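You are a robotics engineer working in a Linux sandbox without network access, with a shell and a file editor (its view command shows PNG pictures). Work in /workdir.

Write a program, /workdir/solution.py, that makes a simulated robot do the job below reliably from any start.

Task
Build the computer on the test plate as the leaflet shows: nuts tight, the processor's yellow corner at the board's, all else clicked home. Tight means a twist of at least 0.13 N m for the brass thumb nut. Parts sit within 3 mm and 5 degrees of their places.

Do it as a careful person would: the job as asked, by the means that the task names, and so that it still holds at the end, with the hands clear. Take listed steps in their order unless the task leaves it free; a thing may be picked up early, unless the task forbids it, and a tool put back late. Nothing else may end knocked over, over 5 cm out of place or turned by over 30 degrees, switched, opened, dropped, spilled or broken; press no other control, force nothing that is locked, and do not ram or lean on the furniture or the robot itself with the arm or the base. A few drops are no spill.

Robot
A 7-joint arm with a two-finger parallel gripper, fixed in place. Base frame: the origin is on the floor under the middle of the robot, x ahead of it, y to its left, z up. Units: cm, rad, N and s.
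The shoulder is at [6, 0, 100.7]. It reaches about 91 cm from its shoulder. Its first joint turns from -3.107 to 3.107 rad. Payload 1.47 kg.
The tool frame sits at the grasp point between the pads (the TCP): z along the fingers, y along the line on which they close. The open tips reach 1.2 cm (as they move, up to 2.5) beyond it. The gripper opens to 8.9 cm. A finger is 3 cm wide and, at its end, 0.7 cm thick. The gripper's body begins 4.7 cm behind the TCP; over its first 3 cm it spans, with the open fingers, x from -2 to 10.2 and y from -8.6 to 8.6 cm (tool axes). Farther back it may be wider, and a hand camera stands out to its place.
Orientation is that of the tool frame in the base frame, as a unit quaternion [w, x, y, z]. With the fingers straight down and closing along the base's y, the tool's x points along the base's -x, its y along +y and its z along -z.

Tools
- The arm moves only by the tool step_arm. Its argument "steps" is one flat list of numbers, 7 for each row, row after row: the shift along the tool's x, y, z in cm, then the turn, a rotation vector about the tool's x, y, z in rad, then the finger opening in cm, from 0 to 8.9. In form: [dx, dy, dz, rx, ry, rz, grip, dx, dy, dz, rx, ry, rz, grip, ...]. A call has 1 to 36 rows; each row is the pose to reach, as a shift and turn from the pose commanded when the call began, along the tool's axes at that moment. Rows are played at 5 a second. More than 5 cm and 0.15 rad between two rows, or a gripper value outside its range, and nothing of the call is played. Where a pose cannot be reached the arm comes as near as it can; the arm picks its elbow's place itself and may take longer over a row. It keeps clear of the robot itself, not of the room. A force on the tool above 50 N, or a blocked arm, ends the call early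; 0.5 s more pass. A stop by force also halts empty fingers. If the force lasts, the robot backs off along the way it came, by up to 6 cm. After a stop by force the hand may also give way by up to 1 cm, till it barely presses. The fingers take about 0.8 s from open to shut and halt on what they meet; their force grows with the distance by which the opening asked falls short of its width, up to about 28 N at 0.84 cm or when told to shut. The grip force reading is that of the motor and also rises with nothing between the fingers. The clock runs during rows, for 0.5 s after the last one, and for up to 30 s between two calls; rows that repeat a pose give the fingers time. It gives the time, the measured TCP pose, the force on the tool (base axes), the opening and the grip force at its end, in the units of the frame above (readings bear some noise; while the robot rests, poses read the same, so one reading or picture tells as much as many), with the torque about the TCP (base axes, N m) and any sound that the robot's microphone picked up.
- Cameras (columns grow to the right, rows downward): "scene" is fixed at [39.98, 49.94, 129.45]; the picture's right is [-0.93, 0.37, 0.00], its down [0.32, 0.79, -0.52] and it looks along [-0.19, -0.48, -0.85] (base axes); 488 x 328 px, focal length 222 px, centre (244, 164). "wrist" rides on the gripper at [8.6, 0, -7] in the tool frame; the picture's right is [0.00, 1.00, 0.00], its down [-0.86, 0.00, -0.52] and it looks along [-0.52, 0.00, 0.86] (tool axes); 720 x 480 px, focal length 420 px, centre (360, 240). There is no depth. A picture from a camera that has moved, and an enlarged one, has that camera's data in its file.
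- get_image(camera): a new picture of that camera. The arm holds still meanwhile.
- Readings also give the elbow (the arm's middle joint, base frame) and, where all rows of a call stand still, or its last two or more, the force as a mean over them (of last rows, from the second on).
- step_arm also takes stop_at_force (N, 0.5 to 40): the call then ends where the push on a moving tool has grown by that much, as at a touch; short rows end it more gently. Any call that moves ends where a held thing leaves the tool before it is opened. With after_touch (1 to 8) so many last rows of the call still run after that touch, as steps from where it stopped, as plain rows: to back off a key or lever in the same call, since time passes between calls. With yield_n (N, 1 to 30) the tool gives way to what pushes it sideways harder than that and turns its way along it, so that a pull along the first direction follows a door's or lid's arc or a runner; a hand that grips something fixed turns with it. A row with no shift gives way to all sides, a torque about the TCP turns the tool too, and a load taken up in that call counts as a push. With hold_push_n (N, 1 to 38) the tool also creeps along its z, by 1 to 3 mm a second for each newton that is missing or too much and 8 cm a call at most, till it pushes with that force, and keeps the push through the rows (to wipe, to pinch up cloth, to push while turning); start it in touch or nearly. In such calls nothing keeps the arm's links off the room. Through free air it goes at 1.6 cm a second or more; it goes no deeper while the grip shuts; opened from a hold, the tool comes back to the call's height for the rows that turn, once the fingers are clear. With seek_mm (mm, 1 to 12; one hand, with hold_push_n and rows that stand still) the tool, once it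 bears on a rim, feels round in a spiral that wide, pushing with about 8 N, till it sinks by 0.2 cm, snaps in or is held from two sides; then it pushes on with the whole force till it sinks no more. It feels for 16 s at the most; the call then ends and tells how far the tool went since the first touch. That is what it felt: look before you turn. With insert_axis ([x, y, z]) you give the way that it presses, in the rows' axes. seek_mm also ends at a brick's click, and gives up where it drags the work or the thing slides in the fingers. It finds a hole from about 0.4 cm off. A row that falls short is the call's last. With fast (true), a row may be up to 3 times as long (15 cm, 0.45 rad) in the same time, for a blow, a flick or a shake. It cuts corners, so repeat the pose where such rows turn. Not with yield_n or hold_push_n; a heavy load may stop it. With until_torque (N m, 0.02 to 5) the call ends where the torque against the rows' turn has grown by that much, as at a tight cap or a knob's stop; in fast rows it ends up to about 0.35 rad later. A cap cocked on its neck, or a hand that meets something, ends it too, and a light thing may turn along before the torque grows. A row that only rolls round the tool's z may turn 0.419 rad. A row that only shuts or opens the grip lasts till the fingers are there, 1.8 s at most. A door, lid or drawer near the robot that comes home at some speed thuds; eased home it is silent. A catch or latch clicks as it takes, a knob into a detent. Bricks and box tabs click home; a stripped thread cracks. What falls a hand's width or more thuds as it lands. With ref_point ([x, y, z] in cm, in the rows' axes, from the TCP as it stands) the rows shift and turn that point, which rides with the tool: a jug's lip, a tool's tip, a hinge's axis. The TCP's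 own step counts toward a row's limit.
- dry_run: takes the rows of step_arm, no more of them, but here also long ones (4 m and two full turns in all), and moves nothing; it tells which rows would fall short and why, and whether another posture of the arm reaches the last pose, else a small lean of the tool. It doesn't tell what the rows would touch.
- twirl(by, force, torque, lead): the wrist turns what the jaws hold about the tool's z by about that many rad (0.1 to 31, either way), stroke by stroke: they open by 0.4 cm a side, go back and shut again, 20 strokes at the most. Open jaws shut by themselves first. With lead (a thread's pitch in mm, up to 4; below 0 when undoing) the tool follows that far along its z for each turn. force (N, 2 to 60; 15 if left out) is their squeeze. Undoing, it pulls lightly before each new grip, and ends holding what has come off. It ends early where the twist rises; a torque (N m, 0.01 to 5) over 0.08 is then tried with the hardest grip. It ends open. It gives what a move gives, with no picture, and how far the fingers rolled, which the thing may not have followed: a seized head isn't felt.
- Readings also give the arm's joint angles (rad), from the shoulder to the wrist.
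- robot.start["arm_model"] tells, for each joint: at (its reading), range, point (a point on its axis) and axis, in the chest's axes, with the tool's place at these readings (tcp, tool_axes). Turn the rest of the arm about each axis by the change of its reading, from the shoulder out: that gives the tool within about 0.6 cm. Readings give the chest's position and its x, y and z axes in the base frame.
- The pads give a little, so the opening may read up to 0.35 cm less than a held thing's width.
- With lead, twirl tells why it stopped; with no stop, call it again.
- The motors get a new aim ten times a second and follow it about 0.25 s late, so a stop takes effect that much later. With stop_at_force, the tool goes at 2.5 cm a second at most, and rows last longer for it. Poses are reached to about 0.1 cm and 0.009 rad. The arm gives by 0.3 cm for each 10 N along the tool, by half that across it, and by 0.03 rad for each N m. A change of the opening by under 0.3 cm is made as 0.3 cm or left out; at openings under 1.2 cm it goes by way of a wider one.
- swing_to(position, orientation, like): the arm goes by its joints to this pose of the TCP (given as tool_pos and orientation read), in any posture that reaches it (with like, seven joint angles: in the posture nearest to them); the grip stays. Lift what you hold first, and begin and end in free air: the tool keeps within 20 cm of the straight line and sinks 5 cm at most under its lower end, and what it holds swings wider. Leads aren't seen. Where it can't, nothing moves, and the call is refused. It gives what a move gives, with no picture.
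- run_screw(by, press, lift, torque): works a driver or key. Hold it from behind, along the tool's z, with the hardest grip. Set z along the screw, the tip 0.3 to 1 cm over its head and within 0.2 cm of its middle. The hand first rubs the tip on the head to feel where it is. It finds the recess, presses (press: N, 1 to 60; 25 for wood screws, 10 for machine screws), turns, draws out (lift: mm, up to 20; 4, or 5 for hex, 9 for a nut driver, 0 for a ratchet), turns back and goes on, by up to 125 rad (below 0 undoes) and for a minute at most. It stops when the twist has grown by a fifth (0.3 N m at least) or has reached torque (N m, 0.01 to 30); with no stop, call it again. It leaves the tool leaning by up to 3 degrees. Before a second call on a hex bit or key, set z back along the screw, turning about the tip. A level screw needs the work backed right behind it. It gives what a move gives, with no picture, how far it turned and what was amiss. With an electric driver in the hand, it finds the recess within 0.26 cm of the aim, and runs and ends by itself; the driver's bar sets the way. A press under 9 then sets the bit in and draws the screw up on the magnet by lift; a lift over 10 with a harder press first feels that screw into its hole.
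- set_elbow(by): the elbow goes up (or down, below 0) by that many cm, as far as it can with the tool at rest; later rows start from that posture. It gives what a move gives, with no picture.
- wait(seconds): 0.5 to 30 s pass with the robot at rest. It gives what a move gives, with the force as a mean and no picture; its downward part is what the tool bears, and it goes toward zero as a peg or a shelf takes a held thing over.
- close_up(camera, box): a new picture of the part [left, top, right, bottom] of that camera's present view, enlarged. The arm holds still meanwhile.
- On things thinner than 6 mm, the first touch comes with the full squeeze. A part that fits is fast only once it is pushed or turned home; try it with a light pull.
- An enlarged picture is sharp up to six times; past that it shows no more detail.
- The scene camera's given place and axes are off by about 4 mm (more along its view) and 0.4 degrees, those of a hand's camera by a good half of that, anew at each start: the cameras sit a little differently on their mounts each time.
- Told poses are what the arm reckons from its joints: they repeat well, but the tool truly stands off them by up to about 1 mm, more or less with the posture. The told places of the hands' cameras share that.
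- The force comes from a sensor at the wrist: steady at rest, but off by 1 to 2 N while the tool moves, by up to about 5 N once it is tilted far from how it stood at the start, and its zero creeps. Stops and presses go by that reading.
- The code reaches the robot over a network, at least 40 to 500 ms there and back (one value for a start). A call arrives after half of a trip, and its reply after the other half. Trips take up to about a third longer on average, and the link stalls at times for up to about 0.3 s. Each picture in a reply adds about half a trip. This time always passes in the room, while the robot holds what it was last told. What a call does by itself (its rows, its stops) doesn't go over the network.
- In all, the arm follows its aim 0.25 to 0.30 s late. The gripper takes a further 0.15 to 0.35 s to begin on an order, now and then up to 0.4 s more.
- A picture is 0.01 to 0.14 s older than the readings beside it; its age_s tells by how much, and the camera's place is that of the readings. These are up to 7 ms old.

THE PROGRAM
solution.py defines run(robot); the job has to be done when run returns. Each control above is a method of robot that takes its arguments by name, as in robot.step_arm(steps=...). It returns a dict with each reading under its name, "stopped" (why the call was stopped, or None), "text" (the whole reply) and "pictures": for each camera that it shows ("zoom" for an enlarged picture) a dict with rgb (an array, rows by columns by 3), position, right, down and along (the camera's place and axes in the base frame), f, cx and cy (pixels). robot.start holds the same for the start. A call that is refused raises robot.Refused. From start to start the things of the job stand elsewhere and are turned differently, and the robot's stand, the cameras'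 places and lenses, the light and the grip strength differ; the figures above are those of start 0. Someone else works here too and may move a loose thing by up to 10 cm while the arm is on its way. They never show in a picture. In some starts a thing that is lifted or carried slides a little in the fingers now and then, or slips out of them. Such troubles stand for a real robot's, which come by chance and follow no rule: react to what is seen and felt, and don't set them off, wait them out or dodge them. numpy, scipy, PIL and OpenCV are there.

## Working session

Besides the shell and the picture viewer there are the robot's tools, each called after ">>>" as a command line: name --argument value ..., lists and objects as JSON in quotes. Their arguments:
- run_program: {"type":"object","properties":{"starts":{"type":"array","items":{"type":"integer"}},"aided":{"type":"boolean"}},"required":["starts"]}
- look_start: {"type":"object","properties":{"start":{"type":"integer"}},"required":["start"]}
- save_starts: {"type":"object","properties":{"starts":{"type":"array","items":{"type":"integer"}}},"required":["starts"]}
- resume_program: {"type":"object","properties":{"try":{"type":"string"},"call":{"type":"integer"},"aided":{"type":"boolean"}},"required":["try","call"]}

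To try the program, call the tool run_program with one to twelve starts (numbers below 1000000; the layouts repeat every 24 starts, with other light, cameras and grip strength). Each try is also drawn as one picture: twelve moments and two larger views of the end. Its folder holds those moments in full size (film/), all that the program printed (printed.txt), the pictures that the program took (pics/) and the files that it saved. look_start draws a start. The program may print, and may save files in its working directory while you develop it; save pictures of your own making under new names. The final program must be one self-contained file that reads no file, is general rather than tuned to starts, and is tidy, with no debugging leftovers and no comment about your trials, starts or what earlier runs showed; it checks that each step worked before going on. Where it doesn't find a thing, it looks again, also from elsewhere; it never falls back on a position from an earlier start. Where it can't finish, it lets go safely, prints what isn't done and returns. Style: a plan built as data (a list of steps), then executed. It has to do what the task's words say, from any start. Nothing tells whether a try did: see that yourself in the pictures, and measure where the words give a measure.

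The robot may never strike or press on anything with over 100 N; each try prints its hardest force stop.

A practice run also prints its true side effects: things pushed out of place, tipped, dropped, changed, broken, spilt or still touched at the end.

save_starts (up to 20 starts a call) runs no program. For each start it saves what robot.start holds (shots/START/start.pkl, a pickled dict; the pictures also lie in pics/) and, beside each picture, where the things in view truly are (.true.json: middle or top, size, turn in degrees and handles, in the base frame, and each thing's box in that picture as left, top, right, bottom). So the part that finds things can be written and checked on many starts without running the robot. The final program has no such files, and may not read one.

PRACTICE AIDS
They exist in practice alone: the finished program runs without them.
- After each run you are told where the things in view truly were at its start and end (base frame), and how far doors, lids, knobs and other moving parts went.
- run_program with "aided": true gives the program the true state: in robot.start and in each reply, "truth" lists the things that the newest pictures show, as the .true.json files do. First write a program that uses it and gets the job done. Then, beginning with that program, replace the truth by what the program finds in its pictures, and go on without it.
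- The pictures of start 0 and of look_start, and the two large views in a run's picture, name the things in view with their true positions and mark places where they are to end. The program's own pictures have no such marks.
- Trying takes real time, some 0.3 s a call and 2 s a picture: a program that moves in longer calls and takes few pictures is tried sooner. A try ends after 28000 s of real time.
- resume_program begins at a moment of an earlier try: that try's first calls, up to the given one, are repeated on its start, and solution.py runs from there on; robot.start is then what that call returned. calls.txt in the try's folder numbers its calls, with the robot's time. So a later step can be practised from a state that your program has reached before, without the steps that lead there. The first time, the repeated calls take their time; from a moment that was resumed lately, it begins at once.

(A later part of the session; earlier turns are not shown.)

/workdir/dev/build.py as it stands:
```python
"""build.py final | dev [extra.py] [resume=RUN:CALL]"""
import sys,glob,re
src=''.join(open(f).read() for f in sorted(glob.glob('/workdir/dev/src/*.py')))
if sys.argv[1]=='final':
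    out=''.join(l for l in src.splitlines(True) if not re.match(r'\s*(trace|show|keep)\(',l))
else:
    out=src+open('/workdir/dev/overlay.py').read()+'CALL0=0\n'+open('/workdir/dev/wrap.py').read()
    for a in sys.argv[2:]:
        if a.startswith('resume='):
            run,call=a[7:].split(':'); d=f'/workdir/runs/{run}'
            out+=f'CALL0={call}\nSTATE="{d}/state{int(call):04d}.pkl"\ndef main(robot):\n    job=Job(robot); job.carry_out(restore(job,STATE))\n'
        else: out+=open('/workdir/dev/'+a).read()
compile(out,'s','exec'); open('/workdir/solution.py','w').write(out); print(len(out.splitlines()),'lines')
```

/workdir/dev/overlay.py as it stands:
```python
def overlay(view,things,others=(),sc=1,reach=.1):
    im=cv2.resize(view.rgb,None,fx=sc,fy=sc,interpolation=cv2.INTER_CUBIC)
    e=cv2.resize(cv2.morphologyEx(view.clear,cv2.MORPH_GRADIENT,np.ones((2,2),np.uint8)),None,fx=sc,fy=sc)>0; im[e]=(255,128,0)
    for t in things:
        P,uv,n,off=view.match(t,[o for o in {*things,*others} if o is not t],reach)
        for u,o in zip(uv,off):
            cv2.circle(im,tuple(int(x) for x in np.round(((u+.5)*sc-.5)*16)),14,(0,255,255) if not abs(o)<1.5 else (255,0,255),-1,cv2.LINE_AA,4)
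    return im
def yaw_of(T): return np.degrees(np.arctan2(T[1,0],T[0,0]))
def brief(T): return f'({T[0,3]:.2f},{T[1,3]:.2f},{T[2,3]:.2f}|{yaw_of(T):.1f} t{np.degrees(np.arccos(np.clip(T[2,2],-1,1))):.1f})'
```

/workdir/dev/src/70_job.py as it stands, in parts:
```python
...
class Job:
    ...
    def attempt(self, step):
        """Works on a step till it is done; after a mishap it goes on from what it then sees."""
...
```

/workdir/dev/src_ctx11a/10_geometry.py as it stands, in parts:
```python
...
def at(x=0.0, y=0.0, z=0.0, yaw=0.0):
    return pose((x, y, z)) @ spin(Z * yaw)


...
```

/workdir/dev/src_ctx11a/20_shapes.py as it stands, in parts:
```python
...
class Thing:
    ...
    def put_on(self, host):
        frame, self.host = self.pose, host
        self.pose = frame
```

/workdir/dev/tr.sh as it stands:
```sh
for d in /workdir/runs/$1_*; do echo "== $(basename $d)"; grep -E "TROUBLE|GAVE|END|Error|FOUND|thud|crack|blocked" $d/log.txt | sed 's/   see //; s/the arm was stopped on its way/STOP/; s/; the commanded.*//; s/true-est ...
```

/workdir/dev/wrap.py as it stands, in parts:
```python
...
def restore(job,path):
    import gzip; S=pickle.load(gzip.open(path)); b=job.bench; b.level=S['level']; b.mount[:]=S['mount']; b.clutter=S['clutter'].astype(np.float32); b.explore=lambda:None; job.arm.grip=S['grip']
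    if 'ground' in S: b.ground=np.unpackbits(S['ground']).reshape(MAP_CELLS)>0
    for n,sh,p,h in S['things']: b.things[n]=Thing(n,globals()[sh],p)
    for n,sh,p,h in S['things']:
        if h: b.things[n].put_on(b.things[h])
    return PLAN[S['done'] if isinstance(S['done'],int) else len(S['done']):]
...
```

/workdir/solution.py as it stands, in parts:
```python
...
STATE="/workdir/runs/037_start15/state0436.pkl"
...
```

```bash
cd /workdir/dev; grep -v "see refit\|see confirm\|see hover" /workdir/runs/052_start15/log.txt | cut -c1-170 | tail -75
```

```text
[440 895] refit coin cell 0.960
[440 895] plan coin cell to 3 cost 6.941 29.421 ahead 0.000 direct inf
[446 906] feel 0.013
[451 915] refit coin cell 0.992
[455 922] grip 1.970 2.000 [-0.04 -0.01  0.06] [-0.49 -0.52  0.27]
[456 924] lift False [-0.2  0.   0. ]
[464 947] UPSET coin cell (36.00,48.00,78.56|-180.0 t105.1)
[482 976] refit coin cell 0.000
[482 976] LOST coin cell
[506 1010] scrutinised [(0.93, '(31.71,47.82,74.01|0.0 t0.0)'), (0.91, '(31.72,47.82,74.01|0.0 t0.0)'), (0.91, '(31.72,47.82,74.33|0.0 t180.0)')]
[506 1010] print [47.02]
[506 1010]    see found  (31.71,47.82,74.01|0.0 t0.0) 
[507 1010]    see FOUND coin cell (31.71,47.82,74.01|0.0 t0.0)  true-est=[-0.01 -0.02  0.03] yaw=61.0 tilt=0
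[507 1010] plan coin cell to 0 cost 2.040 2.013 ahead 0.000 direct 4.052
[507 1010] move [54.3   1.08 76.52 -0.    0.   -0.82] [58.43  0.63 79.24 -0.    0.   -0.35] 2.000 True 0.000 False
[514 1024] feel -0.012
[517 1027] refit coin cell 0.994
[521 1033] grip 1.970 2.000 [0.04 0.03 0.03] [-0.56 -0.83  2.17]
[522 1035] lift False [-0.5 -0.2  0. ]
[527 1041] confirm motherboard 0.877 [-0.03 -0.09 -0.01]
[527 1041] held coin cell 1.947 [ 0.03  0.03 -0.04] [  1.04 -10.78   0.01] 1.970 [1.9  1.95 1.9 ]
[529 1042] held coin cell 1.947 [ 0.04  0.03 -0.05] [  2.26 -13.91   0.03] 1.970 [1.9  1.95 1.9 ]
[529 1042] confirm motherboard 0.842 [-0.01  0.02 -0.02]
[532 1047] lowered True [ 0.03 -0.01  0.12] [-0.7  -0.15  0.57]
[539 1062]    ! ['heard: snap']
[539 1062] pushed None [-0.7  0.4  3.3] 1
[544 1066] confirm motherboard 0.899 [-0.    0.03 -0.01]
[544 1066] refit coin cell 0.997
[544 1066] SEATED coin cell 0.997 [0.02 0.   0.01] [-0.    0.    0.01] 1
[544 1066] STATE 544 7
[548 1072] refit heat sink 0.613
[548 1072] plan heat sink to 0 cost 0.563 0.543 ahead 0.000 direct 1.106
[548 1072] move [32.76  0.61 77.57 -0.    0.   -0.15] [64.29  0.67 80.63  0.    0.   -0.66] 5.600 True 0.000 False
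[551 1076] refit heat sink 0.551
[555 1083] grip 5.610 5.600 [-0.   -0.02 -0.  ] [-0.33 -0.24  0.78]
[556 1085] lift False [-0.1 -0.2 -0.9]
[561 1094] confirm motherboard 0.849 [ 0.02 -0.07  0.  ]
[561 1094] held heat sink 1.022 [0.01 0.01 0.03] [  0.21 -11.8   -2.93] 5.610 [0.93 1.02 0.76 0.63 0.14 0.08]
[563 1096] held heat sink 0.932 [-0.01  0.03 -0.01] [ 0.36 12.65 -3.68] 5.610 [0.88 0.93 0.71 0.62 0.06 0.08]
[563 1096] confirm motherboard 0.883 [ 0.   -0.01 -0.02]
[566 1102] lowered True [-0.05  0.01  0.09] [-0.89 -0.38  0.8 ]
[567 1107]    ! ['heard: snap']
[567 1107] pushed None [-3.  -1.7  4. ] 2
[569 1109] eased [-1.7 -0.8  2.7]
[574 1115] confirm motherboard 0.859 [-0.03  0.01  0.03]
[574 1115] refit heat sink 0.585
[574 1115] SEATED heat sink 0.585 [-0.02  0.02 -0.  ] [-0. -0.  0.] 2
[574 1115] STATE 574 8
[578 1120] refit fan 0.886
[578 1120] plan fan to 0 cost 0.295 0.211 ahead 0.000 direct 0.505
[578 1120] move [29.75  0.18 76.89 -0.    0.09  0.02] [64.3   0.66 82.56  0.05  0.07 -0.66] 5.000 True 0.000 False
[581 1124] refit fan 0.960
[585 1131] grip 5.000 5.000 [-0.01  0.    0.04] [-0.09 -0.45  0.39]
[586 1133] lift False [-0.4 -0.5  0.1]
[591 1143] confirm motherboard 0.885 [ 0.03 -0.   -0.03]
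[591 1143] held fan 1.841 [-0.01  0.02  0.02] [  0.47 -11.17  -0.58] 5.000 [1.8  1.84 1.8  0.63 0.55]
[593 1144] held fan 1.832 [-0.02  0.03  0.03] [  0.58 -14.75  -0.76] 5.000 [1.79 1.83 1.79 0.61 0.58]
[593 1144] confirm motherboard 0.919 [0.   0.01 0.01]
[596 1150] lowered True [ 0.01 -0.02  0.11] [-0.19 -0.11  0.51]
[597 1155]    ! ['heard: snap']
[597 1155] pushed None [-2.3 -1.9  5.2] 3
[599 1157] eased [-1.7 -0.9  3.8]
[604 1162] confirm motherboard 0.851 [-0.01 -0.    0.01]
[604 1162] refit fan 0.691
[604 1162] SEATED fan 0.691 [-0.05 -0.    0.  ] [ 0.   -0.    0.02] 3
[604 1162] STATE 604 9
[604 1162] END cpu 23.927 pics 27 MB 359
```

```bash
cd /workdir/dev; cat > xb.py <<'EOF'
CALL0=482
def main(robot):
    job=Job(robot); pending=restore(job,STATE)
    part=job.bench.things['coin cell']; part.put_on(None); part.pose=at(36,48,job.bench.level); job.bench.fallen[part.name]=[part.pose]
    job.attempt(pending[0])
EOF
python3 build.py dev resume=037_start15:436 xb.py; sed -n 480,484p /workdir/runs/051_start15/calls.txt | cut -c1-150
```

```text
1973 lines
480 973.2 s swing_to
481 974.1 s step_arm
482 974.2 s get_image
483 976.9 s swing_to
484 977.7 s step_arm
```

>>> resume_program --try "051_start15" --call 482 --aided true

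```text
start 15: the program ran to its end; ended at 1251 s after 169 calls; force stops 0; side effects: none; picture: runs/053_start15/film.png
truly, at the start (base frame, cm): test plate middle [54.6, 40.3, 75.5], turned -90.0 degrees; motherboard middle [53.4, 71.6, 78.1], turned -111.0 degrees; processor middle [48.0, 6.4, 76.0], turned -92.0 degrees; brass thumb nut middle [39.6, 36.0, 75.0], turned -151.0 degrees; coin cell middle [54.0, 6.2, 76.0], turned -92.0 degrees; heat sink middle [32.8, 18.8, 75.5], turned -64.0 degrees; processor fan middle [35.1, 5.4, 74.7], turned -78.0 degrees; red memory module middle [47.7, 17.4, 76.4], turned -92.0 degrees; red memory module middle [51.7, 17.3, 76.4], turned -92.0 degrees; yellow power module middle [75.4, 25.8, 74.6], turned -21.0 degrees; purple licence dongle middle [59.7, 6.0, 76.9], turned -92.0 degrees; blue graphics card middle [59.6, 17.0, 77.7], turned 178.0 degrees; parts holder middle [53.8, 14.0, 75.3], turned -92.0 degrees; sensor pack middle [50.5, -4.7, 75.1], turned -88.0 degrees; fuse pack middle [43.8, -4.7, 74.9], turned -94.0 degrees; bulb pack middle [57.2, -4.7, 75.0], turned -92.0 degrees
truly, at the end (base frame, cm): test plate middle [54.6, 40.2, 75.5], turned -90.0 degrees; motherboard middle [54.5, 40.2, 77.6], turned -90.0 degrees; processor middle [56.5, 39.7, 76.7], turned -90.0 degrees; brass thumb nut middle [46.1, 30.7, 77.2], turned -65.0 degrees; brass thumb nut middle [63.1, 30.8, 77.2], turned -23.0 degrees; coin cell middle [53.2, 34.2, 76.8], turned -148.0 degrees; heat sink middle [32.8, 18.8, 75.5], turned -64.0 degrees; processor fan middle [35.1, 5.4, 74.7], turned -78.0 degrees; red memory module middle [47.7, 17.4, 76.4], turned -92.0 degrees; red memory module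 middle [51.7, 17.3, 76.4], turned -92.0 degrees; blue graphics card middle [59.6, 17.0, 77.7], turned 178.0 degrees; parts holder middle [53.8, 14.0, 75.3], turned -92.0 degrees; leaflet middle [80.9, 53.4, 87.3], turned -82.0 degrees; board rest middle [53.4, 71.6, 75.2], turned -111.0 degrees; sensor pack middle [50.5, -4.7, 75.1], turned -88.0 degrees; bulb pack middle [57.2, -4.7, 75.0], turned -92.0 degrees
end 1250.6
```

```bash
cd /workdir/dev; grep -v "see refit\|see confirm\|see hover" /workdir/runs/053_start15/log.txt | cut -c1-170 | tail -60
```

```text
[482 0] LOST coin cell
[506 1008] scrutinised [(0.95, '(35.12,48.15,73.93|0.0 t0.0)'), (0.92, '(35.12,48.15,73.88|0.0 t0.0)'), (0.92, '(35.12,48.15,74.20|0.0 t180.0)')]
[506 1008] print [2.02]
[506 1008]    see found  (35.12,48.15,74.25|0.0 t180.0) 
[507 1008]    see FOUND coin cell (35.12,48.15,74.33|0.0 t180.0)  true-est=[-0.02 -0.05  0.03] yaw=112.0 tilt=180
[507 1008] plan coin cell to 134 cost 16.481 16.588 ahead 5.000 direct inf
[507 1008] move [54.95  1.03 76.52  0.02 -1.05  0.02] [50.37  0.93 78.98 -0.47  0.63  0.64] 2.000 False 0.000 False
[515 1028] feel 0.015
[518 1032] refit coin cell 0.923
[522 1038] grip 1.970 2.000 [ 0.07 -0.04 -0.01] [-0.98 -0.4   2.92]
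[523 1040] lift False [-0.2 -0.3  0.4]
[535 1066] refit coin cell 0.000
[535 1066] LOST coin cell
[559 1098] scrutinised [(0.93, '(35.75,36.62,73.96|-0.0 t0.0)'), (0.9, '(35.73,36.62,73.89|-0.0 t0.0)'), (0.9, '(35.73,36.62,73.89|-0.0 t0.0)')]
[559 1098] print [2.34]
[559 1098]    see found  (35.75,36.62,74.28|-0.0 t180.0) 
[560 1098]    see FOUND coin cell (35.75,36.62,74.33|-0.0 t180.0)  true-est=[ 0.05 -0.02  0.03] yaw=67.0 tilt=180
[560 1098] plan coin cell to 134 cost 16.601 16.588 ahead 5.000 direct inf
[560 1098] move [45.86  0.89 76.52 -0.11 -1.04 -0.11] [50.37  0.93 78.98 -0.47  0.63  0.64] 2.000 False 0.000 False
[568 1119] feel 0.011
[571 1122] refit coin cell 0.913
[575 1128] grip 1.970 2.000 [-0.06  0.09 -0.02] [-0.26 -0.88  3.28]
[576 1130] lift False [-0.4 -0.8  0.4]
[588 1157] refit coin cell 0.000
[588 1157] LOST coin cell
[612 1195] scrutinised [(0.91, '(35.90,39.98,74.00|-0.0 t0.0)'), (0.89, '(35.90,39.98,74.01|0.0 t0.0)'), (0.89, '(35.90,39.98,74.33|0.0 t180.0)')]
[612 1195] print [44.88]
[612 1195]    see found  (35.90,39.98,74.00|-0.0 t0.0) 
[613 1195]    see FOUND coin cell (35.90,39.98,74.01|-0.0 t0.0)  true-est=[-0.    0.02  0.03] yaw=-103.0 tilt=0
[613 1195] plan coin cell to 0 cost 2.001 2.013 ahead 0.000 direct 4.014
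[613 1195] move [49.93  0.93 76.52 -0.   -0.    0.12] [58.43  0.63 79.24 -0.    0.   -0.35] 2.000 True 0.000 False
[620 1208] feel -0.012
[623 1210] refit coin cell 0.968
[627 1216] grip 1.970 2.000 [-0.01 -0.06  0.01] [-0.58 -0.44  1.59]
[628 1218] lift False [-0.2 -0.5  0.5]
[633 1224] confirm motherboard 0.875 [-0.03 -0.09 -0.02]
[633 1224] held coin cell 1.904 [ 0.03  0.03 -0.02] [  0.86 -11.9    0.01] 1.970 [1.81 1.9  1.86]
[635 1226] held coin cell 1.867 [ 0.05  0.03 -0.04] [  1.84 -16.18   0.04] 1.970 [1.82 1.87 1.82]
[635 1226] confirm motherboard 0.879 [-0.02 -0.02 -0.  ]
[638 1230] lowered True [ 0.01 -0.02  0.07] [-0.23 -0.41  1.22]
[645 1245]    ! ['heard: snap']
[645 1245] pushed None [-2.  -1.8  5. ] 1
[647 1247] eased [0.5 1.  2.9]
[651 1251] confirm motherboard 0.895 [-0.    0.04 -0.03]
[651 1251] refit coin cell 0.996
[651 1251] SEATED coin cell 0.996 [-0.02  0.    0.01] [ 0.   -0.    0.01] 1
[651 1251] END cpu 36.119 pics 29 MB 361
```

```bash
cd /workdir/dev; python3 build.py dev; nproc; df -h /workdir | tail -1
```

```text
1964 lines
2
/dev/vda        252G  6.1G   76G   8% /
```

>>> run_program --starts '[120,121,122,123,124,125,132,139]' --aided true

```text
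start 120: the program ran to its end; ended at 1425 s after 745 calls; force stops 0; side effects: none; picture: runs/054_start120/film.png
truly, at the start (base frame, cm): test plate middle [64.4, 27.6, 75.5], turned -91.0 degrees; motherboard middle [62.5, 56.0, 78.1], turned -108.0 degrees; processor middle [60.8, -4.6, 76.0], turned -94.0 degrees; brass thumb nut middle [46.4, 25.4, 75.0], turned -112.0 degrees; brass thumb nut middle [48.7, 36.8, 75.0], turned 104.0 degrees; brass thumb nut middle [45.7, 15.8, 75.0], turned 26.0 degrees; brass thumb nut middle [50.3, 11.6, 75.0], turned -136.0 degrees; coin cell middle [66.8, -5.0, 76.0], turned -94.0 degrees; heat sink middle [47.2, 4.8, 75.5], turned -1.0 degrees; processor fan middle [48.3, -11.8, 74.7], turned 123.0 degrees; red memory module middle [60.8, 6.4, 76.4], turned -94.0 degrees; red memory module middle [64.8, 6.1, 76.4], turned -94.0 degrees; yellow power module middle [65.1, -10.7, 74.9], turned -94.0 degrees; purple licence dongle middle [72.5, -5.4, 76.9], turned -94.0 degrees; blue graphics card middle [72.8, 5.6, 77.7], turned 176.0 degrees
truly, at the end (base frame, cm): test plate middle [64.4, 27.6, 75.5], turned -91.0 degrees; motherboard middle [64.4, 27.7, 77.6], turned -91.0 degrees; processor middle [56.7, 23.1, 77.0], turned -80.0 degrees; brass thumb nut middle [55.8, 18.2, 77.2], turned -158.0 degrees; brass thumb nut middle [72.8, 18.0, 77.2], turned 152.0 degrees; coin cell middle [66.8, -5.0, 76.0], turned -94.0 degrees; heat sink middle [47.2, 4.8, 75.5], turned -1.0 degrees; processor fan middle [48.3, -11.8, 74.7], turned 123.0 degrees; red memory module middle [60.8, 6.4, 76.4], turned -94.0 degrees; red memory module middle [64.8, 6.1, 76.4], turned -94.0 degrees;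 yellow power module middle [65.2, -13.7, 74.6], turned 128.0 degrees; purple licence dongle middle [72.5, -5.4, 76.9], turned -94.0 degrees; blue graphics card middle [72.8, 5.6, 77.7], turned 176.0 degrees; parts holder middle [66.8, 2.8, 75.3], turned -94.0 degrees; leaflet middle [91.5, 32.9, 87.3], turned -99.0 degrees; board rest middle [62.5, 56.0, 75.2], turned -108.0 degrees
truly, parts that move: spares box right front ear turns from 90 (shut) to 0 (open) degrees: -0 at the start, -0 to -0 on the way, -0 at the end; spares box inner wall turns from 90 (shut) to 0 (open) degrees: 0 at the start, 0 to 0 on the way, 0 at the end; spares box right side turns from 90 (shut) to 0 (open) degrees: 0 at the start, 0 to 0 on the way, 0 at the end
Stopped: there is no way to bring the processor to its place. Not done: processor, coin cell, heat sink, fan, second memory module, first memory module, dongle, power module, graphics card
end 1424.8

start 121: the program ran to its end; ended at 1603 s after 856 calls; force stops 0; side effects: none; picture: runs/054_start121/film.png
truly, at the start (base frame, cm): test plate middle [68.6, 28.5, 75.5], turned -173.0 degrees; motherboard middle [65.1, 54.8, 78.1], turned -102.0 degrees; processor middle [66.5, -4.0, 76.0], turned -90.0 degrees; brass thumb nut middle [49.7, 36.7, 75.0], turned 106.0 degrees; brass thumb nut middle [52.1, 26.0, 75.0], turned -48.0 degrees; brass thumb nut middle [50.8, 21.2, 75.0], turned -175.0 degrees; brass thumb nut middle [52.1, 16.1, 75.0], turned 38.0 degrees; coin cell middle [72.5, -3.9, 76.0], turned -90.0 degrees; heat sink middle [56.5, 6.7, 75.5], turned 38.0 degrees; processor fan middle [56.4, -11.1, 74.7], turned -60.0 degrees; red memory module middle [65.7, 7.0, 76.4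], turned -90.0 degrees; red memory module middle [69.7, 7.0, 76.4], turned -90.0 degrees; yellow power module middle [72.3, -10.0, 74.9], turned -63.0 degrees; purple licence dongle middle [78.2, -3.9, 76.9], turned -90.0 degrees; blue graphics card middle [77.7, 7.1, 77.7], turned -180.0 degrees; parts holder middle [72.0, 3.9, 75.3], turned -90.0 degrees
truly, at the end (base frame, cm): test plate middle [68.6, 28.5, 75.5], turned -173.0 degrees; motherboard middle [68.5, 28.5, 77.6], turned -173.0 degrees; brass thumb nut middle [58.1, 35.8, 77.2], turned -135.0 degrees; brass thumb nut middle [79.0, 21.3, 77.2], turned -37.0 degrees; brass thumb nut middle [76.9, 38.2, 77.2], turned -159.0 degrees; brass thumb nut middle [60.2, 18.9, 77.2], turned 156.0 degrees; coin cell middle [62.4, 29.1, 76.8], turned -83.0 degrees; heat sink middle [68.3, 26.5, 78.5], turned 7.0 degrees; processor fan middle [68.3, 26.5, 80.4], turned -83.0 degrees; red memory module middle [67.7, 35.3, 78.0], turned -173.0 degrees; red memory module middle [68.0, 32.8, 78.0], turned -173.0 degrees; yellow power module middle [59.6, 25.9, 78.2], turned 7.0 degrees; purple licence dongle middle [63.0, 23.0, 78.7], turned -173.0 degrees; blue graphics card middle [75.4, 28.1, 79.3], turned -173.0 degrees; leaflet middle [100.8, 29.5, 87.3], turned -94.0 degrees; parts holder middle [71.9, 3.9, 75.3], turned -90.0 degrees
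truly, parts that move: spares box right front ear turns from 90 (shut) to 0 (open) degrees: -0 at the start, -0 to -0 on the way, -0 at the end; spares box inner wall turns from 90 (shut) to 0 (open) degrees: 0 at the start, 0 to 0 on the way, 0 at the end
end 1603.0

start 122: the program ran to its end; ended at 1921 s after 799 calls; force stops 0; side effects: none; picture: runs/054_start122/film.png
truly, at the start (base frame, cm): test plate middle [59.1, 32.8, 75.5], turned 90.0 degrees; motherboard middle [55.8, 62.1, 78.1], turned -87.0 degrees; processor middle [57.3, -0.9, 76.0], turned -98.0 degrees; brass thumb nut middle [51.3, 48.3, 75.0], turned -34.0 degrees; brass thumb nut middle [36.6, 22.4, 75.0], turned -13.0 degrees; brass thumb nut middle [41.8, 37.3, 75.0], turned 62.0 degrees; brass thumb nut middle [42.2, 30.1, 75.0], turned 20.0 degrees; coin cell middle [63.3, -1.7, 76.0], turned -98.0 degrees; heat sink middle [46.2, -2.6, 75.5], turned -68.0 degrees; processor fan middle [40.9, 9.2, 74.7], turned 13.0 degrees; red memory module middle [58.1, 10.1, 76.4], turned -98.0 degrees; red memory module middle [62.1, 9.5, 76.4], turned -98.0 degrees; yellow power module middle [63.9, -7.0, 75.0], turned -98.0 degrees; purple licence dongle middle [68.9, -2.5, 76.9], turned -98.0 degrees; blue graphics card middle [69.9, 8.5, 77.7], turned 172.0 degrees
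truly, at the end (base frame, cm): test plate middle [59.0, 32.7, 75.5], turned 90.0 degrees; motherboard middle [59.0, 32.7, 77.6], turned 90.0 degrees; brass thumb nut middle [50.4, 23.2, 77.2], turned 66.0 degrees; brass thumb nut middle [50.5, 42.2, 77.2], turned 149.0 degrees; coin cell middle [60.4, 38.7, 76.8], turned -73.0 degrees; heat sink middle [57.0, 33.2, 78.5], turned 90.0 degrees; processor fan middle [57.0, 33.2, 80.4], turned 0.0 degrees; red memory module middle [65.8, 32.6, 78.0], turned 89.0 degrees; red memory module middle [63.3, 32.7, 78.0], turned 90.0 degrees; yellow power module middle [57.6, 41.9, 78.2], turned -90.0 degrees; purple licence dongle middle [54.3, 38.9, 78.7], turned 90.0 degrees; blue graphics card middle [57.8, 25.9, 79.3], turned 90.0 degrees; parts holder middle [63.8, 6.1, 75.3], turned -98.0 degrees; leaflet middle [84.0, 41.7, 87.3], turned -93.0 degrees; board rest middle [55.8, 62.1, 75.2], turned -87.0 degrees
truly, parts that move: spares box right front ear turns from 90 (shut) to 0 (open) degrees: -0 at the start, -0 to -0 on the way, -0 at the end
end 1921.1

start 123: the program ran to its end; ended at 1458 s after 815 calls; force stops 0; side effects: none; picture: runs/054_start123/film.png
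truly, at the start (base frame, cm): test plate middle [61.0, 36.5, 75.5], turned 173.0 degrees; motherboard middle [60.2, 65.5, 78.1], turned -77.0 degrees; processor middle [57.5, 3.5, 76.0], turned -89.0 degrees; brass thumb nut middle [43.9, 46.9, 75.0], turned 140.0 degrees; brass thumb nut middle [41.1, 39.6, 75.0], turned -16.0 degrees; brass thumb nut middle [38.8, 33.3, 75.0], turned 163.0 degrees; brass thumb nut middle [44.1, 24.3, 75.0], turned -126.0 degrees; coin cell middle [63.5, 3.6, 76.0], turned -89.0 degrees; heat sink middle [42.1, 11.8, 75.5], turned 167.0 degrees; processor fan middle [42.7, 3.1, 74.7], turned 125.0 degrees; red memory module middle [56.6, 14.5, 76.4], turned -89.0 degrees; red memory module middle [60.6, 14.5, 76.4], turned -89.0 degrees; yellow power module middle [37.7, 21.0, 74.6], turned 56.0 degrees; purple licence dongle middle [69.2, 3.7, 76.9], turned -89.0 degrees; blue graphics card middle [68.6, 14.7, 77.7], turned -179.0 degrees
truly, at the end (base frame, cm): test plate middle [61.0, 36.5, 75.5], turned 173.0 degrees; motherboard middle [61.0, 36.5, 77.6], turned 173.0 degrees; brass thumb nut middle [69.4, 26.8, 77.2], turned -123.0 degrees; brass thumb nut middle [50.5, 29.2, 77.2], turned -101.0 degrees; coin cell middle [55.2, 38.5, 76.8], turned -21.0 degrees; heat sink middle [60.3, 34.6, 78.5], turned 173.0 degrees; processor fan middle [60.3, 34.6, 80.4], turned 83.0 degrees; red memory module middle [61.9, 43.2, 78.0], turned 173.0 degrees; red memory module middle [61.6, 40.8, 78.0], turned 173.0 degrees; yellow power module middle [51.5, 36.2, 78.2], turned 173.0 degrees; purple licence dongle middle [54.3, 32.5, 78.7], turned 173.0 degrees; blue graphics card middle [67.6, 34.4, 79.3], turned 173.0 degrees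; leaflet middle [89.6, 32.1, 87.3], turned -89.0 degrees; parts holder middle [62.8, 11.4, 75.3], turned -89.0 degrees; board rest middle [60.2, 65.5, 75.2], turned -77.0 degrees
truly, parts that move: spares box right front ear turns from 90 (shut) to 0 (open) degrees: -0 at the start, -0 to -0 on the way, -0 at the end; spares box right side turns from 90 (shut) to 0 (open) degrees: 0 at the start, 0 to 0 on the way, 0 at the end; spares box inner wall turns from 90 (shut) to 0 (open) degrees: 0 at the start, 0 to 0 on the way, 0 at the end; spares box wall top turns from 90 (shut) to 0 (open) degrees: -0 at the start, -0 to -0 on the way, -0 at the end
end 1458.0

start 124: the program ran to its end; ended at 2004 s after 900 calls; force stops 0; side effects: none; picture: runs/054_start124/film.png
truly, at the start (base frame, cm): test plate middle [59.4, 38.7, 75.5], turned -177.0 degrees; motherboard middle [44.6, 64.9, 78.1], turned -88.0 degrees; processor middle [56.4, 3.1, 76.0], turned -95.0 degrees; brass thumb nut middle [35.0, 43.8, 75.0], turned -102.0 degrees; brass thumb nut middle [36.0, 34.0, 75.0], turned 119.0 degrees; brass thumb nut middle [43.7, 27.6, 75.0], turned 52.0 degrees; brass thumb nut middle [39.6, 25.3, 75.0], turned -55.0 degrees; coin cell middle [62.4, 2.6, 76.0], turned -95.0 degrees; heat sink middle [42.7, 13.2, 75.5], turned 178.0 degrees; processor fan middle [43.1, 5.4, 74.7], turned 8.0 degrees; red memory module middle [56.7, 14.2, 76.4], turned -95.0 degrees; red memory module middle [60.7, 13.8, 76.4], turned -95.0 degrees; yellow power module middle [42.3, 38.6, 74.6], turned 137.0 degrees; purple licence dongle middle [68.1, 2.2, 76.9], turned -95.0 degrees; blue graphics card middle [68.6, 13.2, 77.7], turned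 175.0 degrees; fuse pack middle [48.8, -9.7, 74.9], turned -94.0 degrees
truly, at the end (base frame, cm): test plate middle [59.2, 38.5, 75.5], turned -177.0 degrees; motherboard middle [59.2, 38.6, 77.6], turned -177.0 degrees; brass thumb nut middle [68.3, 47.4, 77.2], turned -57.0 degrees; brass thumb nut middle [50.2, 29.5, 77.2], turned -77.0 degrees; brass thumb nut middle [69.1, 30.5, 77.2], turned 173.0 degrees; brass thumb nut middle [49.3, 46.5, 77.2], turned 70.0 degrees; coin cell middle [53.2, 39.6, 76.8], turned -72.0 degrees; heat sink middle [58.8, 36.5, 78.5], turned -177.0 degrees; processor fan middle [58.8, 36.5, 80.4], turned 3.0 degrees; red memory module middle [58.9, 45.4, 78.0], turned -177.0 degrees; red memory module middle [59.0, 42.9, 78.0], turned -177.0 degrees; yellow power module middle [50.1, 36.6, 78.2], turned 2.0 degrees; purple licence dongle middle [53.3, 33.5, 78.7], turned -177.0 degrees; blue graphics card middle [66.0, 37.7, 79.3], turned -177.0 degrees; leaflet middle [86.0, 34.3, 87.3], turned -93.0 degrees; parts holder middle [62.5, 10.5, 75.3], turned -95.0 degrees
truly, parts that move: spares box right front ear turns from 90 (shut) to 0 (open) degrees: -0 at the start, -0 to -0 on the way, -0 at the end
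end 2003.9

start 125: the program ran to its end; ended at 1416 s after 778 calls; force stops 0; side effects: none; picture: runs/054_start125/film.png
truly, at the start (base frame, cm): test plate middle [59.1, 27.2, 75.5], turned -97.0 degrees; motherboard middle [54.8, 54.5, 78.1], turned -110.0 degrees; processor middle [57.8, -7.3, 76.0], turned -87.0 degrees; brass thumb nut middle [44.7, 24.1, 75.0], turned -174.0 degrees; brass thumb nut middle [39.5, 28.8, 75.0], turned 104.0 degrees; brass thumb nut middle [38.5, 21.0, 75.0], turned 74.0 degrees; brass thumb nut middle [35.9, 14.4, 75.0], turned -137.0 degrees; heat sink middle [42.0, 12.1, 75.5], turned -94.0 degrees; processor fan middle [38.0, 2.0, 74.7], turned -1.0 degrees; red memory module middle [56.5, 3.6, 76.4], turned -87.0 degrees; red memory module middle [60.5, 3.8, 76.4], turned -87.0 degrees; yellow power module middle [45.8, -1.6, 74.6], turned 156.0 degrees; purple licence dongle middle [69.5, -6.8, 76.9], turned -87.0 degrees; blue graphics card middle [68.5, 4.2, 77.7], turned -177.0 degrees
truly, at the end (base frame, cm): test plate middle [59.1, 27.2, 75.5], turned -97.0 degrees; motherboard middle [59.2, 27.2, 77.6], turned -97.0 degrees; brass thumb nut middle [49.6, 18.7, 77.2], turned -60.0 degrees; brass thumb nut middle [66.5, 16.8, 77.2], turned -168.0 degrees; brass thumb nut middle [68.6, 35.6, 77.2], turned 67.0 degrees; brass thumb nut middle [51.7, 37.6, 77.2], turned 18.0 degrees; heat sink middle [61.1, 26.5, 78.5], turned -96.0 degrees; processor fan middle [61.1, 26.5, 80.4], turned -6.0 degrees; red memory module middle [52.4, 28.0, 78.0], turned -96.0 degrees; red memory module middle [54.9, 27.7, 78.0], turned -97.0 degrees; yellow power module middle [59.6, 17.9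, 78.2], turned -97.0 degrees; purple licence dongle middle [63.3, 20.5, 78.7], turned -97.0 degrees; blue graphics card middle [59.7, 3.6, 75.8], turned 3.0 degrees; parts holder middle [62.9, 0.7, 75.3], turned -87.0 degrees; bulb pack middle [62.2, -19.7, 75.0], turned -92.0 degrees; sensor pack middle [55.5, -19.7, 75.1], turned -88.0 degrees
Stopped: there is no way to bring the graphics card to its place. Not done: graphics card
end 1415.8

start 132: the program ran to its end; ended at 2045 s after 1059 calls; force stops 0; side effects: none; picture: runs/054_start132/film.png
truly, at the start (base frame, cm): test plate middle [58.8, 25.7, 75.5], turned -88.0 degrees; motherboard middle [54.5, 51.9, 78.1], turned -91.0 degrees; processor middle [57.1, -8.2, 76.0], turned -86.0 degrees; brass thumb nut middle [39.0, 41.4, 75.0], turned 90.0 degrees; brass thumb nut middle [43.1, 14.7, 75.0], turned 93.0 degrees; brass thumb nut middle [41.8, 27.3, 75.0], turned 164.0 degrees; brass thumb nut middle [41.9, 20.9, 75.0], turned 7.0 degrees; heat sink middle [45.4, 7.3, 75.5], turned -173.0 degrees; processor fan middle [45.4, -2.7, 74.7], turned 46.0 degrees; red memory module middle [55.6, 2.8, 76.4], turned -86.0 degrees; red memory module middle [59.6, 3.1, 76.4], turned -86.0 degrees; yellow power module middle [36.3, 21.7, 74.6], turned 5.0 degrees; purple licence dongle middle [68.7, -7.3, 76.9], turned -86.0 degrees; blue graphics card middle [67.5, 3.6, 77.7], turned -176.0 degrees
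truly, at the end (base frame, cm): test plate middle [58.8, 25.7, 75.5], turned -88.0 degrees; motherboard middle [58.8, 25.8, 77.6], turned -88.0 degrees; brass thumb nut middle [49.9, 34.8, 77.2], turned -171.0 degrees; brass thumb nut middle [67.6, 16.5, 77.2], turned -156.0 degrees; brass thumb nut middle [50.7, 15.8, 77.2], turned -91.0 degrees; brass thumb nut middle [66.9, 35.5, 77.2], turned 76.0 degrees; coin cell middle [57.8, 19.7, 76.8], turned -59.0 degrees; heat sink middle [60.9, 25.3, 78.5], turned -88.0 degrees; processor fan middle [60.9, 25.3, 80.4], turned 92.0 degrees; red memory module middle [52.0, 25.5, 78.0], turned -88.0 degrees; red memory module middle [54.5, 25.6, 78.0], turned -88.0 degrees; yellow power module middle [60.7, 16.6, 78.2], turned -88.0 degrees; purple licence dongle middle [63.9, 19.7, 78.7], turned -88.0 degrees; blue graphics card middle [59.8, 32.6, 79.3], turned -88.0 degrees; board rest middle [54.5, 51.9, 75.2], turned -91.0 degrees; leaflet middle [86.9, 32.5, 87.3], turned -87.0 degrees
truly, parts that move: spares box right front ear turns from 90 (shut) to 0 (open) degrees: -0 at the start, -0 to -0 on the way, -0 at the end; spares box inner wall turns from 90 (shut) to 0 (open) degrees: 0 at the start, 0 to 0 on the way, 0 at the end
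end 2044.8

start 139: the program ran to its end; ended at 2033 s after 903 calls; force stops 0; side effects: none; picture: runs/054_start139/film.png
truly, at the start (base frame, cm): test plate middle [65.6, 24.0, 75.5], turned -91.0 degrees; motherboard middle [62.5, 51.5, 78.1], turned -93.0 degrees; processor middle [62.3, -10.1, 76.0], turned -102.0 degrees; brass thumb nut middle [50.6, 35.6, 75.0], turned 3.0 degrees; brass thumb nut middle [51.6, 26.9, 75.0], turned -148.0 degrees; brass thumb nut middle [47.7, 21.6, 75.0], turned 154.0 degrees; brass thumb nut middle [48.2, 12.2, 75.0], turned -70.0 degrees; coin cell middle [68.2, -11.3, 76.0], turned -102.0 degrees; heat sink middle [51.0, 3.8, 75.5], turned -85.0 degrees; processor fan middle [49.8, -8.3, 74.7], turned -177.0 degrees; red memory module middle [63.9, 0.8, 76.4], turned -102.0 degrees; red memory module middle [67.8, 0.0, 76.4], turned -102.0 degrees; yellow power module middle [86.1, -3.4, 74.6], turned -51.0 degrees; purple licence dongle middle [73.8, -12.5, 76.9], turned -102.0 degrees; blue graphics card middle [75.6, -1.6, 77.7], turned 168.0 degrees
truly, at the end (base frame, cm): test plate middle [65.5, 24.0, 75.5], turned -91.0 degrees; motherboard middle [65.5, 23.9, 77.6], turned -91.0 degrees; brass thumb nut middle [74.2, 33.3, 77.2], turned 20.0 degrees; brass thumb nut middle [56.8, 14.7, 77.2], turned -32.0 degrees; brass thumb nut middle [73.8, 14.3, 77.2], turned -98.0 degrees; brass thumb nut middle [57.2, 33.7, 77.2], turned 81.0 degrees; coin cell middle [64.1, 18.0, 76.8], turned -76.0 degrees; heat sink middle [67.5, 23.4, 78.5], turned 89.0 degrees; processor fan middle [67.5, 23.4, 80.4], turned 179.0 degrees; red memory module middle [58.7, 24.1, 78.0], turned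 -91.0 degrees; red memory module middle [61.2, 24.0, 78.0], turned -91.0 degrees; yellow power module middle [66.8, 14.7, 78.2], turned 88.0 degrees; purple licence dongle middle [70.1, 17.6, 78.7], turned -91.0 degrees; blue graphics card middle [66.8, 30.7, 79.3], turned -91.0 degrees; board rest middle [62.5, 51.5, 75.2], turned -93.0 degrees; leaflet middle [96.2, 31.5, 87.3], turned -90.0 degrees
truly, parts that move: spares box right front ear turns from 90 (shut) to 0 (open) degrees: -0 at the start, -0 to -0 on the way, -0 at the end
end 2033.2
```

```bash
cd /workdir/dev; sh tr.sh 054
```

```text
== 054_start120
[547 1097] TROUBLE processor STOP: stopped in row 9: the held thing left the tool
[712 1364] FOUND processor (56.70,19.13,76.02|87.5 t180.0)  [-0.    3.97  1.2 ] yaw=-80.0 tilt=17
[712 1364] TROUBLE processor there is no way to bring the processor to its place
[741 1416] FOUND processor (56.79,19.12,76.15|88.6 t180.0)  [-0.09  3.98  1.06] yaw=-80.0 tilt=17
[741 1416] TROUBLE processor there is no way to bring the processor to its place
[742 1416] GAVE UP there is no way to bring the processor to its place
[744 1425] END cpu 245.096 pics 102 MB 611
== 054_start121
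[854 1603] END cpu 158.365 pics 96 MB 347
== 054_start122
[359 943] TROUBLE fourth nut the fourth nut is not between the fingers as it should be
[389 995] FOUND fourth nut (45.79,30.51,74.03|4.2 t0.0)  [ 0.01 -0.01 -0.07] yaw=55.0 tilt=0
[798 1921] END cpu 198.729 pics 103 MB 387
== 054_start123
[162 323] TROUBLE second nut the second nut is no longer where it was
[195 368] FOUND second nut (39.63,49.82,73.99|-3.8 t0.0)  [-0.03 -0.02 -0.03] yaw=133.0 tilt=0
[814 1458] END cpu 188.621 pics 102 MB 379
== 054_start124
[899 2004] END cpu 175.812 pics 96 MB 347
== 054_start125
[168 328] TROUBLE second nut the second nut is not between the fingers as it should be
[196 364] FOUND second nut (39.94,28.41,74.01|-3.0 t0.0)  [ 0.06 -0.01 -0.05] yaw=77.0 tilt=0
[716 1310] TROUBLE graphics card STOP: stopped in row 9: the held thing left the tool
[745 1352] FOUND graphics card (62.40,3.87,76.71|0.4 t100.2)  [0.07 0.03 0.02] yaw=3.0 tilt=100
[745 1352] TROUBLE graphics card there is no way to bring the graphics card to its place
[774 1402] FOUND graphics card (62.39,3.88,76.71|0.5 t100.2)  [0.08 0.02 0.02] yaw=3.0 tilt=100
[774 1402] TROUBLE graphics card there is no way to bring the graphics card to its place
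[775 1402] GAVE UP there is no way to bring the graphics card to its place
[777 1416] END cpu 229.057 pics 118 MB 400
== 054_start132
[388 875] TROUBLE processor STOP: the held thing left the tool
[414 912] FOUND processor (44.44,17.99,73.99|-94.9 t0.0)  [ 0.06  0.01 -0.  ] yaw=-95.0 tilt=0
[430 940] TROUBLE processor STOP: the held thing left the tool
[502 1073] FOUND processor (52.29,21.11,76.86|-80.2 t0.0)  [ 0.01 -0.01  0.03] yaw=-80.0 tilt=0
[577 1180] TROUBLE heat sink the heat sink is no longer where it was
[604 1218] FOUND heat sink (40.72,11.31,73.97|-3.3 t0.0)  [-0.02 -0.01  0.03] yaw=177.0 tilt=0
[772 1502]    ! ['heard: thud', 'stopped: the held thing left the tool
[772 1502] TROUBLE power module STOP: the held thing left the tool
[881 1711] FOUND power module (40.90,37.44,77.58|-61.1 t179.6)  [0.   0.05 0.02] yaw=119.0 tilt=180
[935 1825] FOUND power module (40.13,32.33,74.56|55.8 t89.2)  [0.02 0.06 0.01] yaw=59.0 tilt=90
[1058 2045] END cpu 382.065 pics 187 MB 1440
== 054_start139
[643 1481] TROUBLE power module STOP: stopped in row 5: the held thing left the tool
[670 1528] FOUND power module (87.75,-8.50,74.79|92.9 t93.5)  [ 0.02  0.13 -0.08] yaw=-97.0 tilt=90
[772 1752] TROUBLE graphics card STOP: stopped in row 14: the held thing left the tool
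[801 1806] FOUND graphics card (61.20,2.08,74.87|-87.0 t90.0)  [0.   0.06 0.05] yaw=-162.0 tilt=90
[812 1840] TROUBLE graphics card STOP: the held thing left the tool
[840 1891] FOUND graphics card (55.71,11.08,74.87|-73.6 t90.0)  [0.01 0.05 0.05] yaw=175.0 tilt=90
[900 2033] END cpu 229.619 pics 133 MB 378
```

```bash
cd /workdir/dev; grep -v "see refit\|see confirm\|see hover" /workdir/runs/054_start120/log.txt | sed -n '/^\[53[0-9] /,$p' | cut -c1-190 | head -60; ls /workdir/runs/054_start120/*.jpg | tail -32 | xargs -n1 basename | tr '\n' ' '; cat vm.py
```

```text
[536 1080] feel 0.021
[539 1082] refit processor 0.905
[543 1088] grip 3.280 3.260 [-0.05 -0.02  0.03] [0.09 0.37 0.86]
[544 1090] lift False [ 0.   0.5 -0.9]
[547 1097]    ! ['stopped in row 9: the held thing left the tool; the commanded pose is now the measured one']
[547 1097] TROUBLE processor the arm was stopped on its way: stopped in row 9: the held thing left the tool; the commanded pose is now the measured one
[548 1097]    see trouble processor (60.37,24.18,80.41|-91.3 t0.3)  true-est=[-3.67 -1.08 -3.63] yaw=-80.0 tilt=17
[554 1106] refit motherboard 0.867
[554 1106] LOST processor
[576 1144] scrutinised [(0.43, '(62.38,28.90,76.61|-3.1 t168.3)'), (0.43, '(62.39,28.94,76.70|-0.9 t180.0)'), (0.41, '(62.39,28.94,76.70|-1.0 t180.0)')]
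[576 1144]    see found  (62.38,28.90,76.61|-3.1 t168.3) 
[589 1164] scrutinised [(0.45, '(56.76,23.06,76.29|-81.1 t0.0)'), (0.43, '(56.76,23.07,76.37|-80.0 t0.0)'), (0.43, '(56.76,23.07,76.37|-80.0 t0.0)')]
[589 1164]    see found  (56.76,23.06,76.29|-81.1 t0.0) 
[611 1209] scrutinised [(0.37, '(56.98,36.33,76.42|-1.0 t180.0)'), (0.37, '(56.98,36.52,76.43|179.0 t180.0)'), (0.35, '(56.92,34.40,76.49|177.9 t170.8)')]
[611 1209]    see found  (56.98,36.33,76.42|-1.0 t180.0) 
[623 1228] scrutinised [(0.42, '(72.26,36.12,76.26|88.8 t180.0)'), (0.41, '(72.27,36.12,76.26|178.6 t180.0)'), (0.37, '(72.25,36.13,76.34|179.0 t173.8)')]
[623 1228]    see found  (72.26,36.12,76.26|88.8 t180.0) 
[660 1284] scrutinised [(0.45, '(62.43,28.95,76.70|178.0 t180.0)'), (0.4, '(62.44,28.96,76.66|178.0 t180.0)'), (0.4, '(62.47,28.99,76.48|177.8 t174.8)')]
[660 1284]    see found  (62.43,28.95,76.70|178.0 t180.0) 
[671 1301] scrutinised [(0.28, '(69.54,18.83,76.69|-91.0 t180.0)'), (0.28, '(69.77,18.83,76.42|-91.6 t171.4)'), (0.27, '(71.48,21.99,77.46|-91.4 t176.5)')]
[671 1301]    see found  (69.54,18.83,76.69|-91.0 t180.0) 
[711 1364] scrutinised [(0.69, '(56.70,19.13,76.02|87.5 t180.0)'), (0.52, '(56.65,19.11,76.22|88.2 t171.6)'), (0.48, '(56.84,23.07,76.74|-80.1 t15.2)')]
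[711 1364]    see found  (56.70,19.13,76.02|87.5 t180.0) 
[712 1364]    see FOUND processor (56.70,19.13,76.02|87.5 t180.0)  true-est=[-0.    3.97  1.2 ] yaw=-80.0 tilt=17
[712 1364] TROUBLE processor there is no way to bring the processor to its place
[713 1364]    see trouble processor (56.70,19.13,76.02|87.5 t180.0)  true-est=[-0.    3.97  1.2 ] yaw=-80.0 tilt=17
[718 1377] refit motherboard 0.858
[718 1377] LOST processor
[740 1416] scrutinised [(0.64, '(56.79,19.12,76.15|88.6 t180.0)'), (0.59, '(56.76,19.16,76.02|89.2 t180.0)'), (0.54, '(56.66,19.14,76.21|89.0 t173.8)')]
[740 1416]    see found  (56.79,19.12,76.15|88.6 t180.0) 
[741 1416]    see FOUND processor (56.79,19.12,76.15|88.6 t180.0)  true-est=[-0.09  3.98  1.06] yaw=-80.0 tilt=17
[741 1416] TROUBLE processor there is no way to bring the processor to its place
[742 1416]    see trouble processor (56.79,19.12,76.15|88.6 t180.0)  true-est=[-0.09  3.98  1.06] yaw=-80.0 tilt=17
[742 1416] GAVE UP there is no way to bring the processor to its place
[744 1425] END cpu 245.096 pics 102 MB 611
v0408_refit.jpg v0418_confirm.jpg v0418_hover.jpg v0420_confirm.jpg v0420_hover.jpg v0463_confirm.jpg v0463_refit.jpg v0467_refit.jpg v0470_refit.jpg v0480_confirm.jpg v0480_hover.jpg v0482_confirm.jpg v0482_hover.jpg v0525_confirm.jpg v0525_refit.jpg v0529_refit.jpg v0539_refit.jpg v0548_trouble.jpg v0554_refit.jpg v0576_found.jpg v0589_found.jpg v0611_found.jpg v0623_found.jpg v0660_found.jpg v0671_found.jpg v0711_found.jpg v0712_FOUND.jpg v0713_trouble.jpg v0718_refit.jpg v0740_found.jpg v0741_FOUND.jpg v0742_trouble.jpg import sys,glob
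from PIL import Image, ImageDraw
# usage: vm.py cols scale run:n[tag] ...
cols,sc=int(sys.argv[1]),float(sys.argv[2]); fs=[]
for a in sys.argv[3:]:
    if ':' in a: run,a=a.split(':')
    n=''.join(c for c in a if c.isdigit()); tag=a[len(n):]
    fs+=sorted(glob.glob(f'/workdir/runs/{run}/v{int(n):04d}_{tag}*.jpg'))[:1]
w,h=int(720*sc),int(480*sc)
M=Image.new('RGB',(w*cols,h*((len(fs)+cols-1)//cols)))
for i,f in enumerate(fs):
    im=Image.open(f).convert('RGB').resize((w,h),Image.LANCZOS)
    ImageDraw.Draw(im).text((3,3),f[14:-4],fill=(255,255,0)); M.paste(im,(w*(i%cols),h*(i//cols)))
M.save('/workdir/view/a.png'); print(len(fs),M.size)
```

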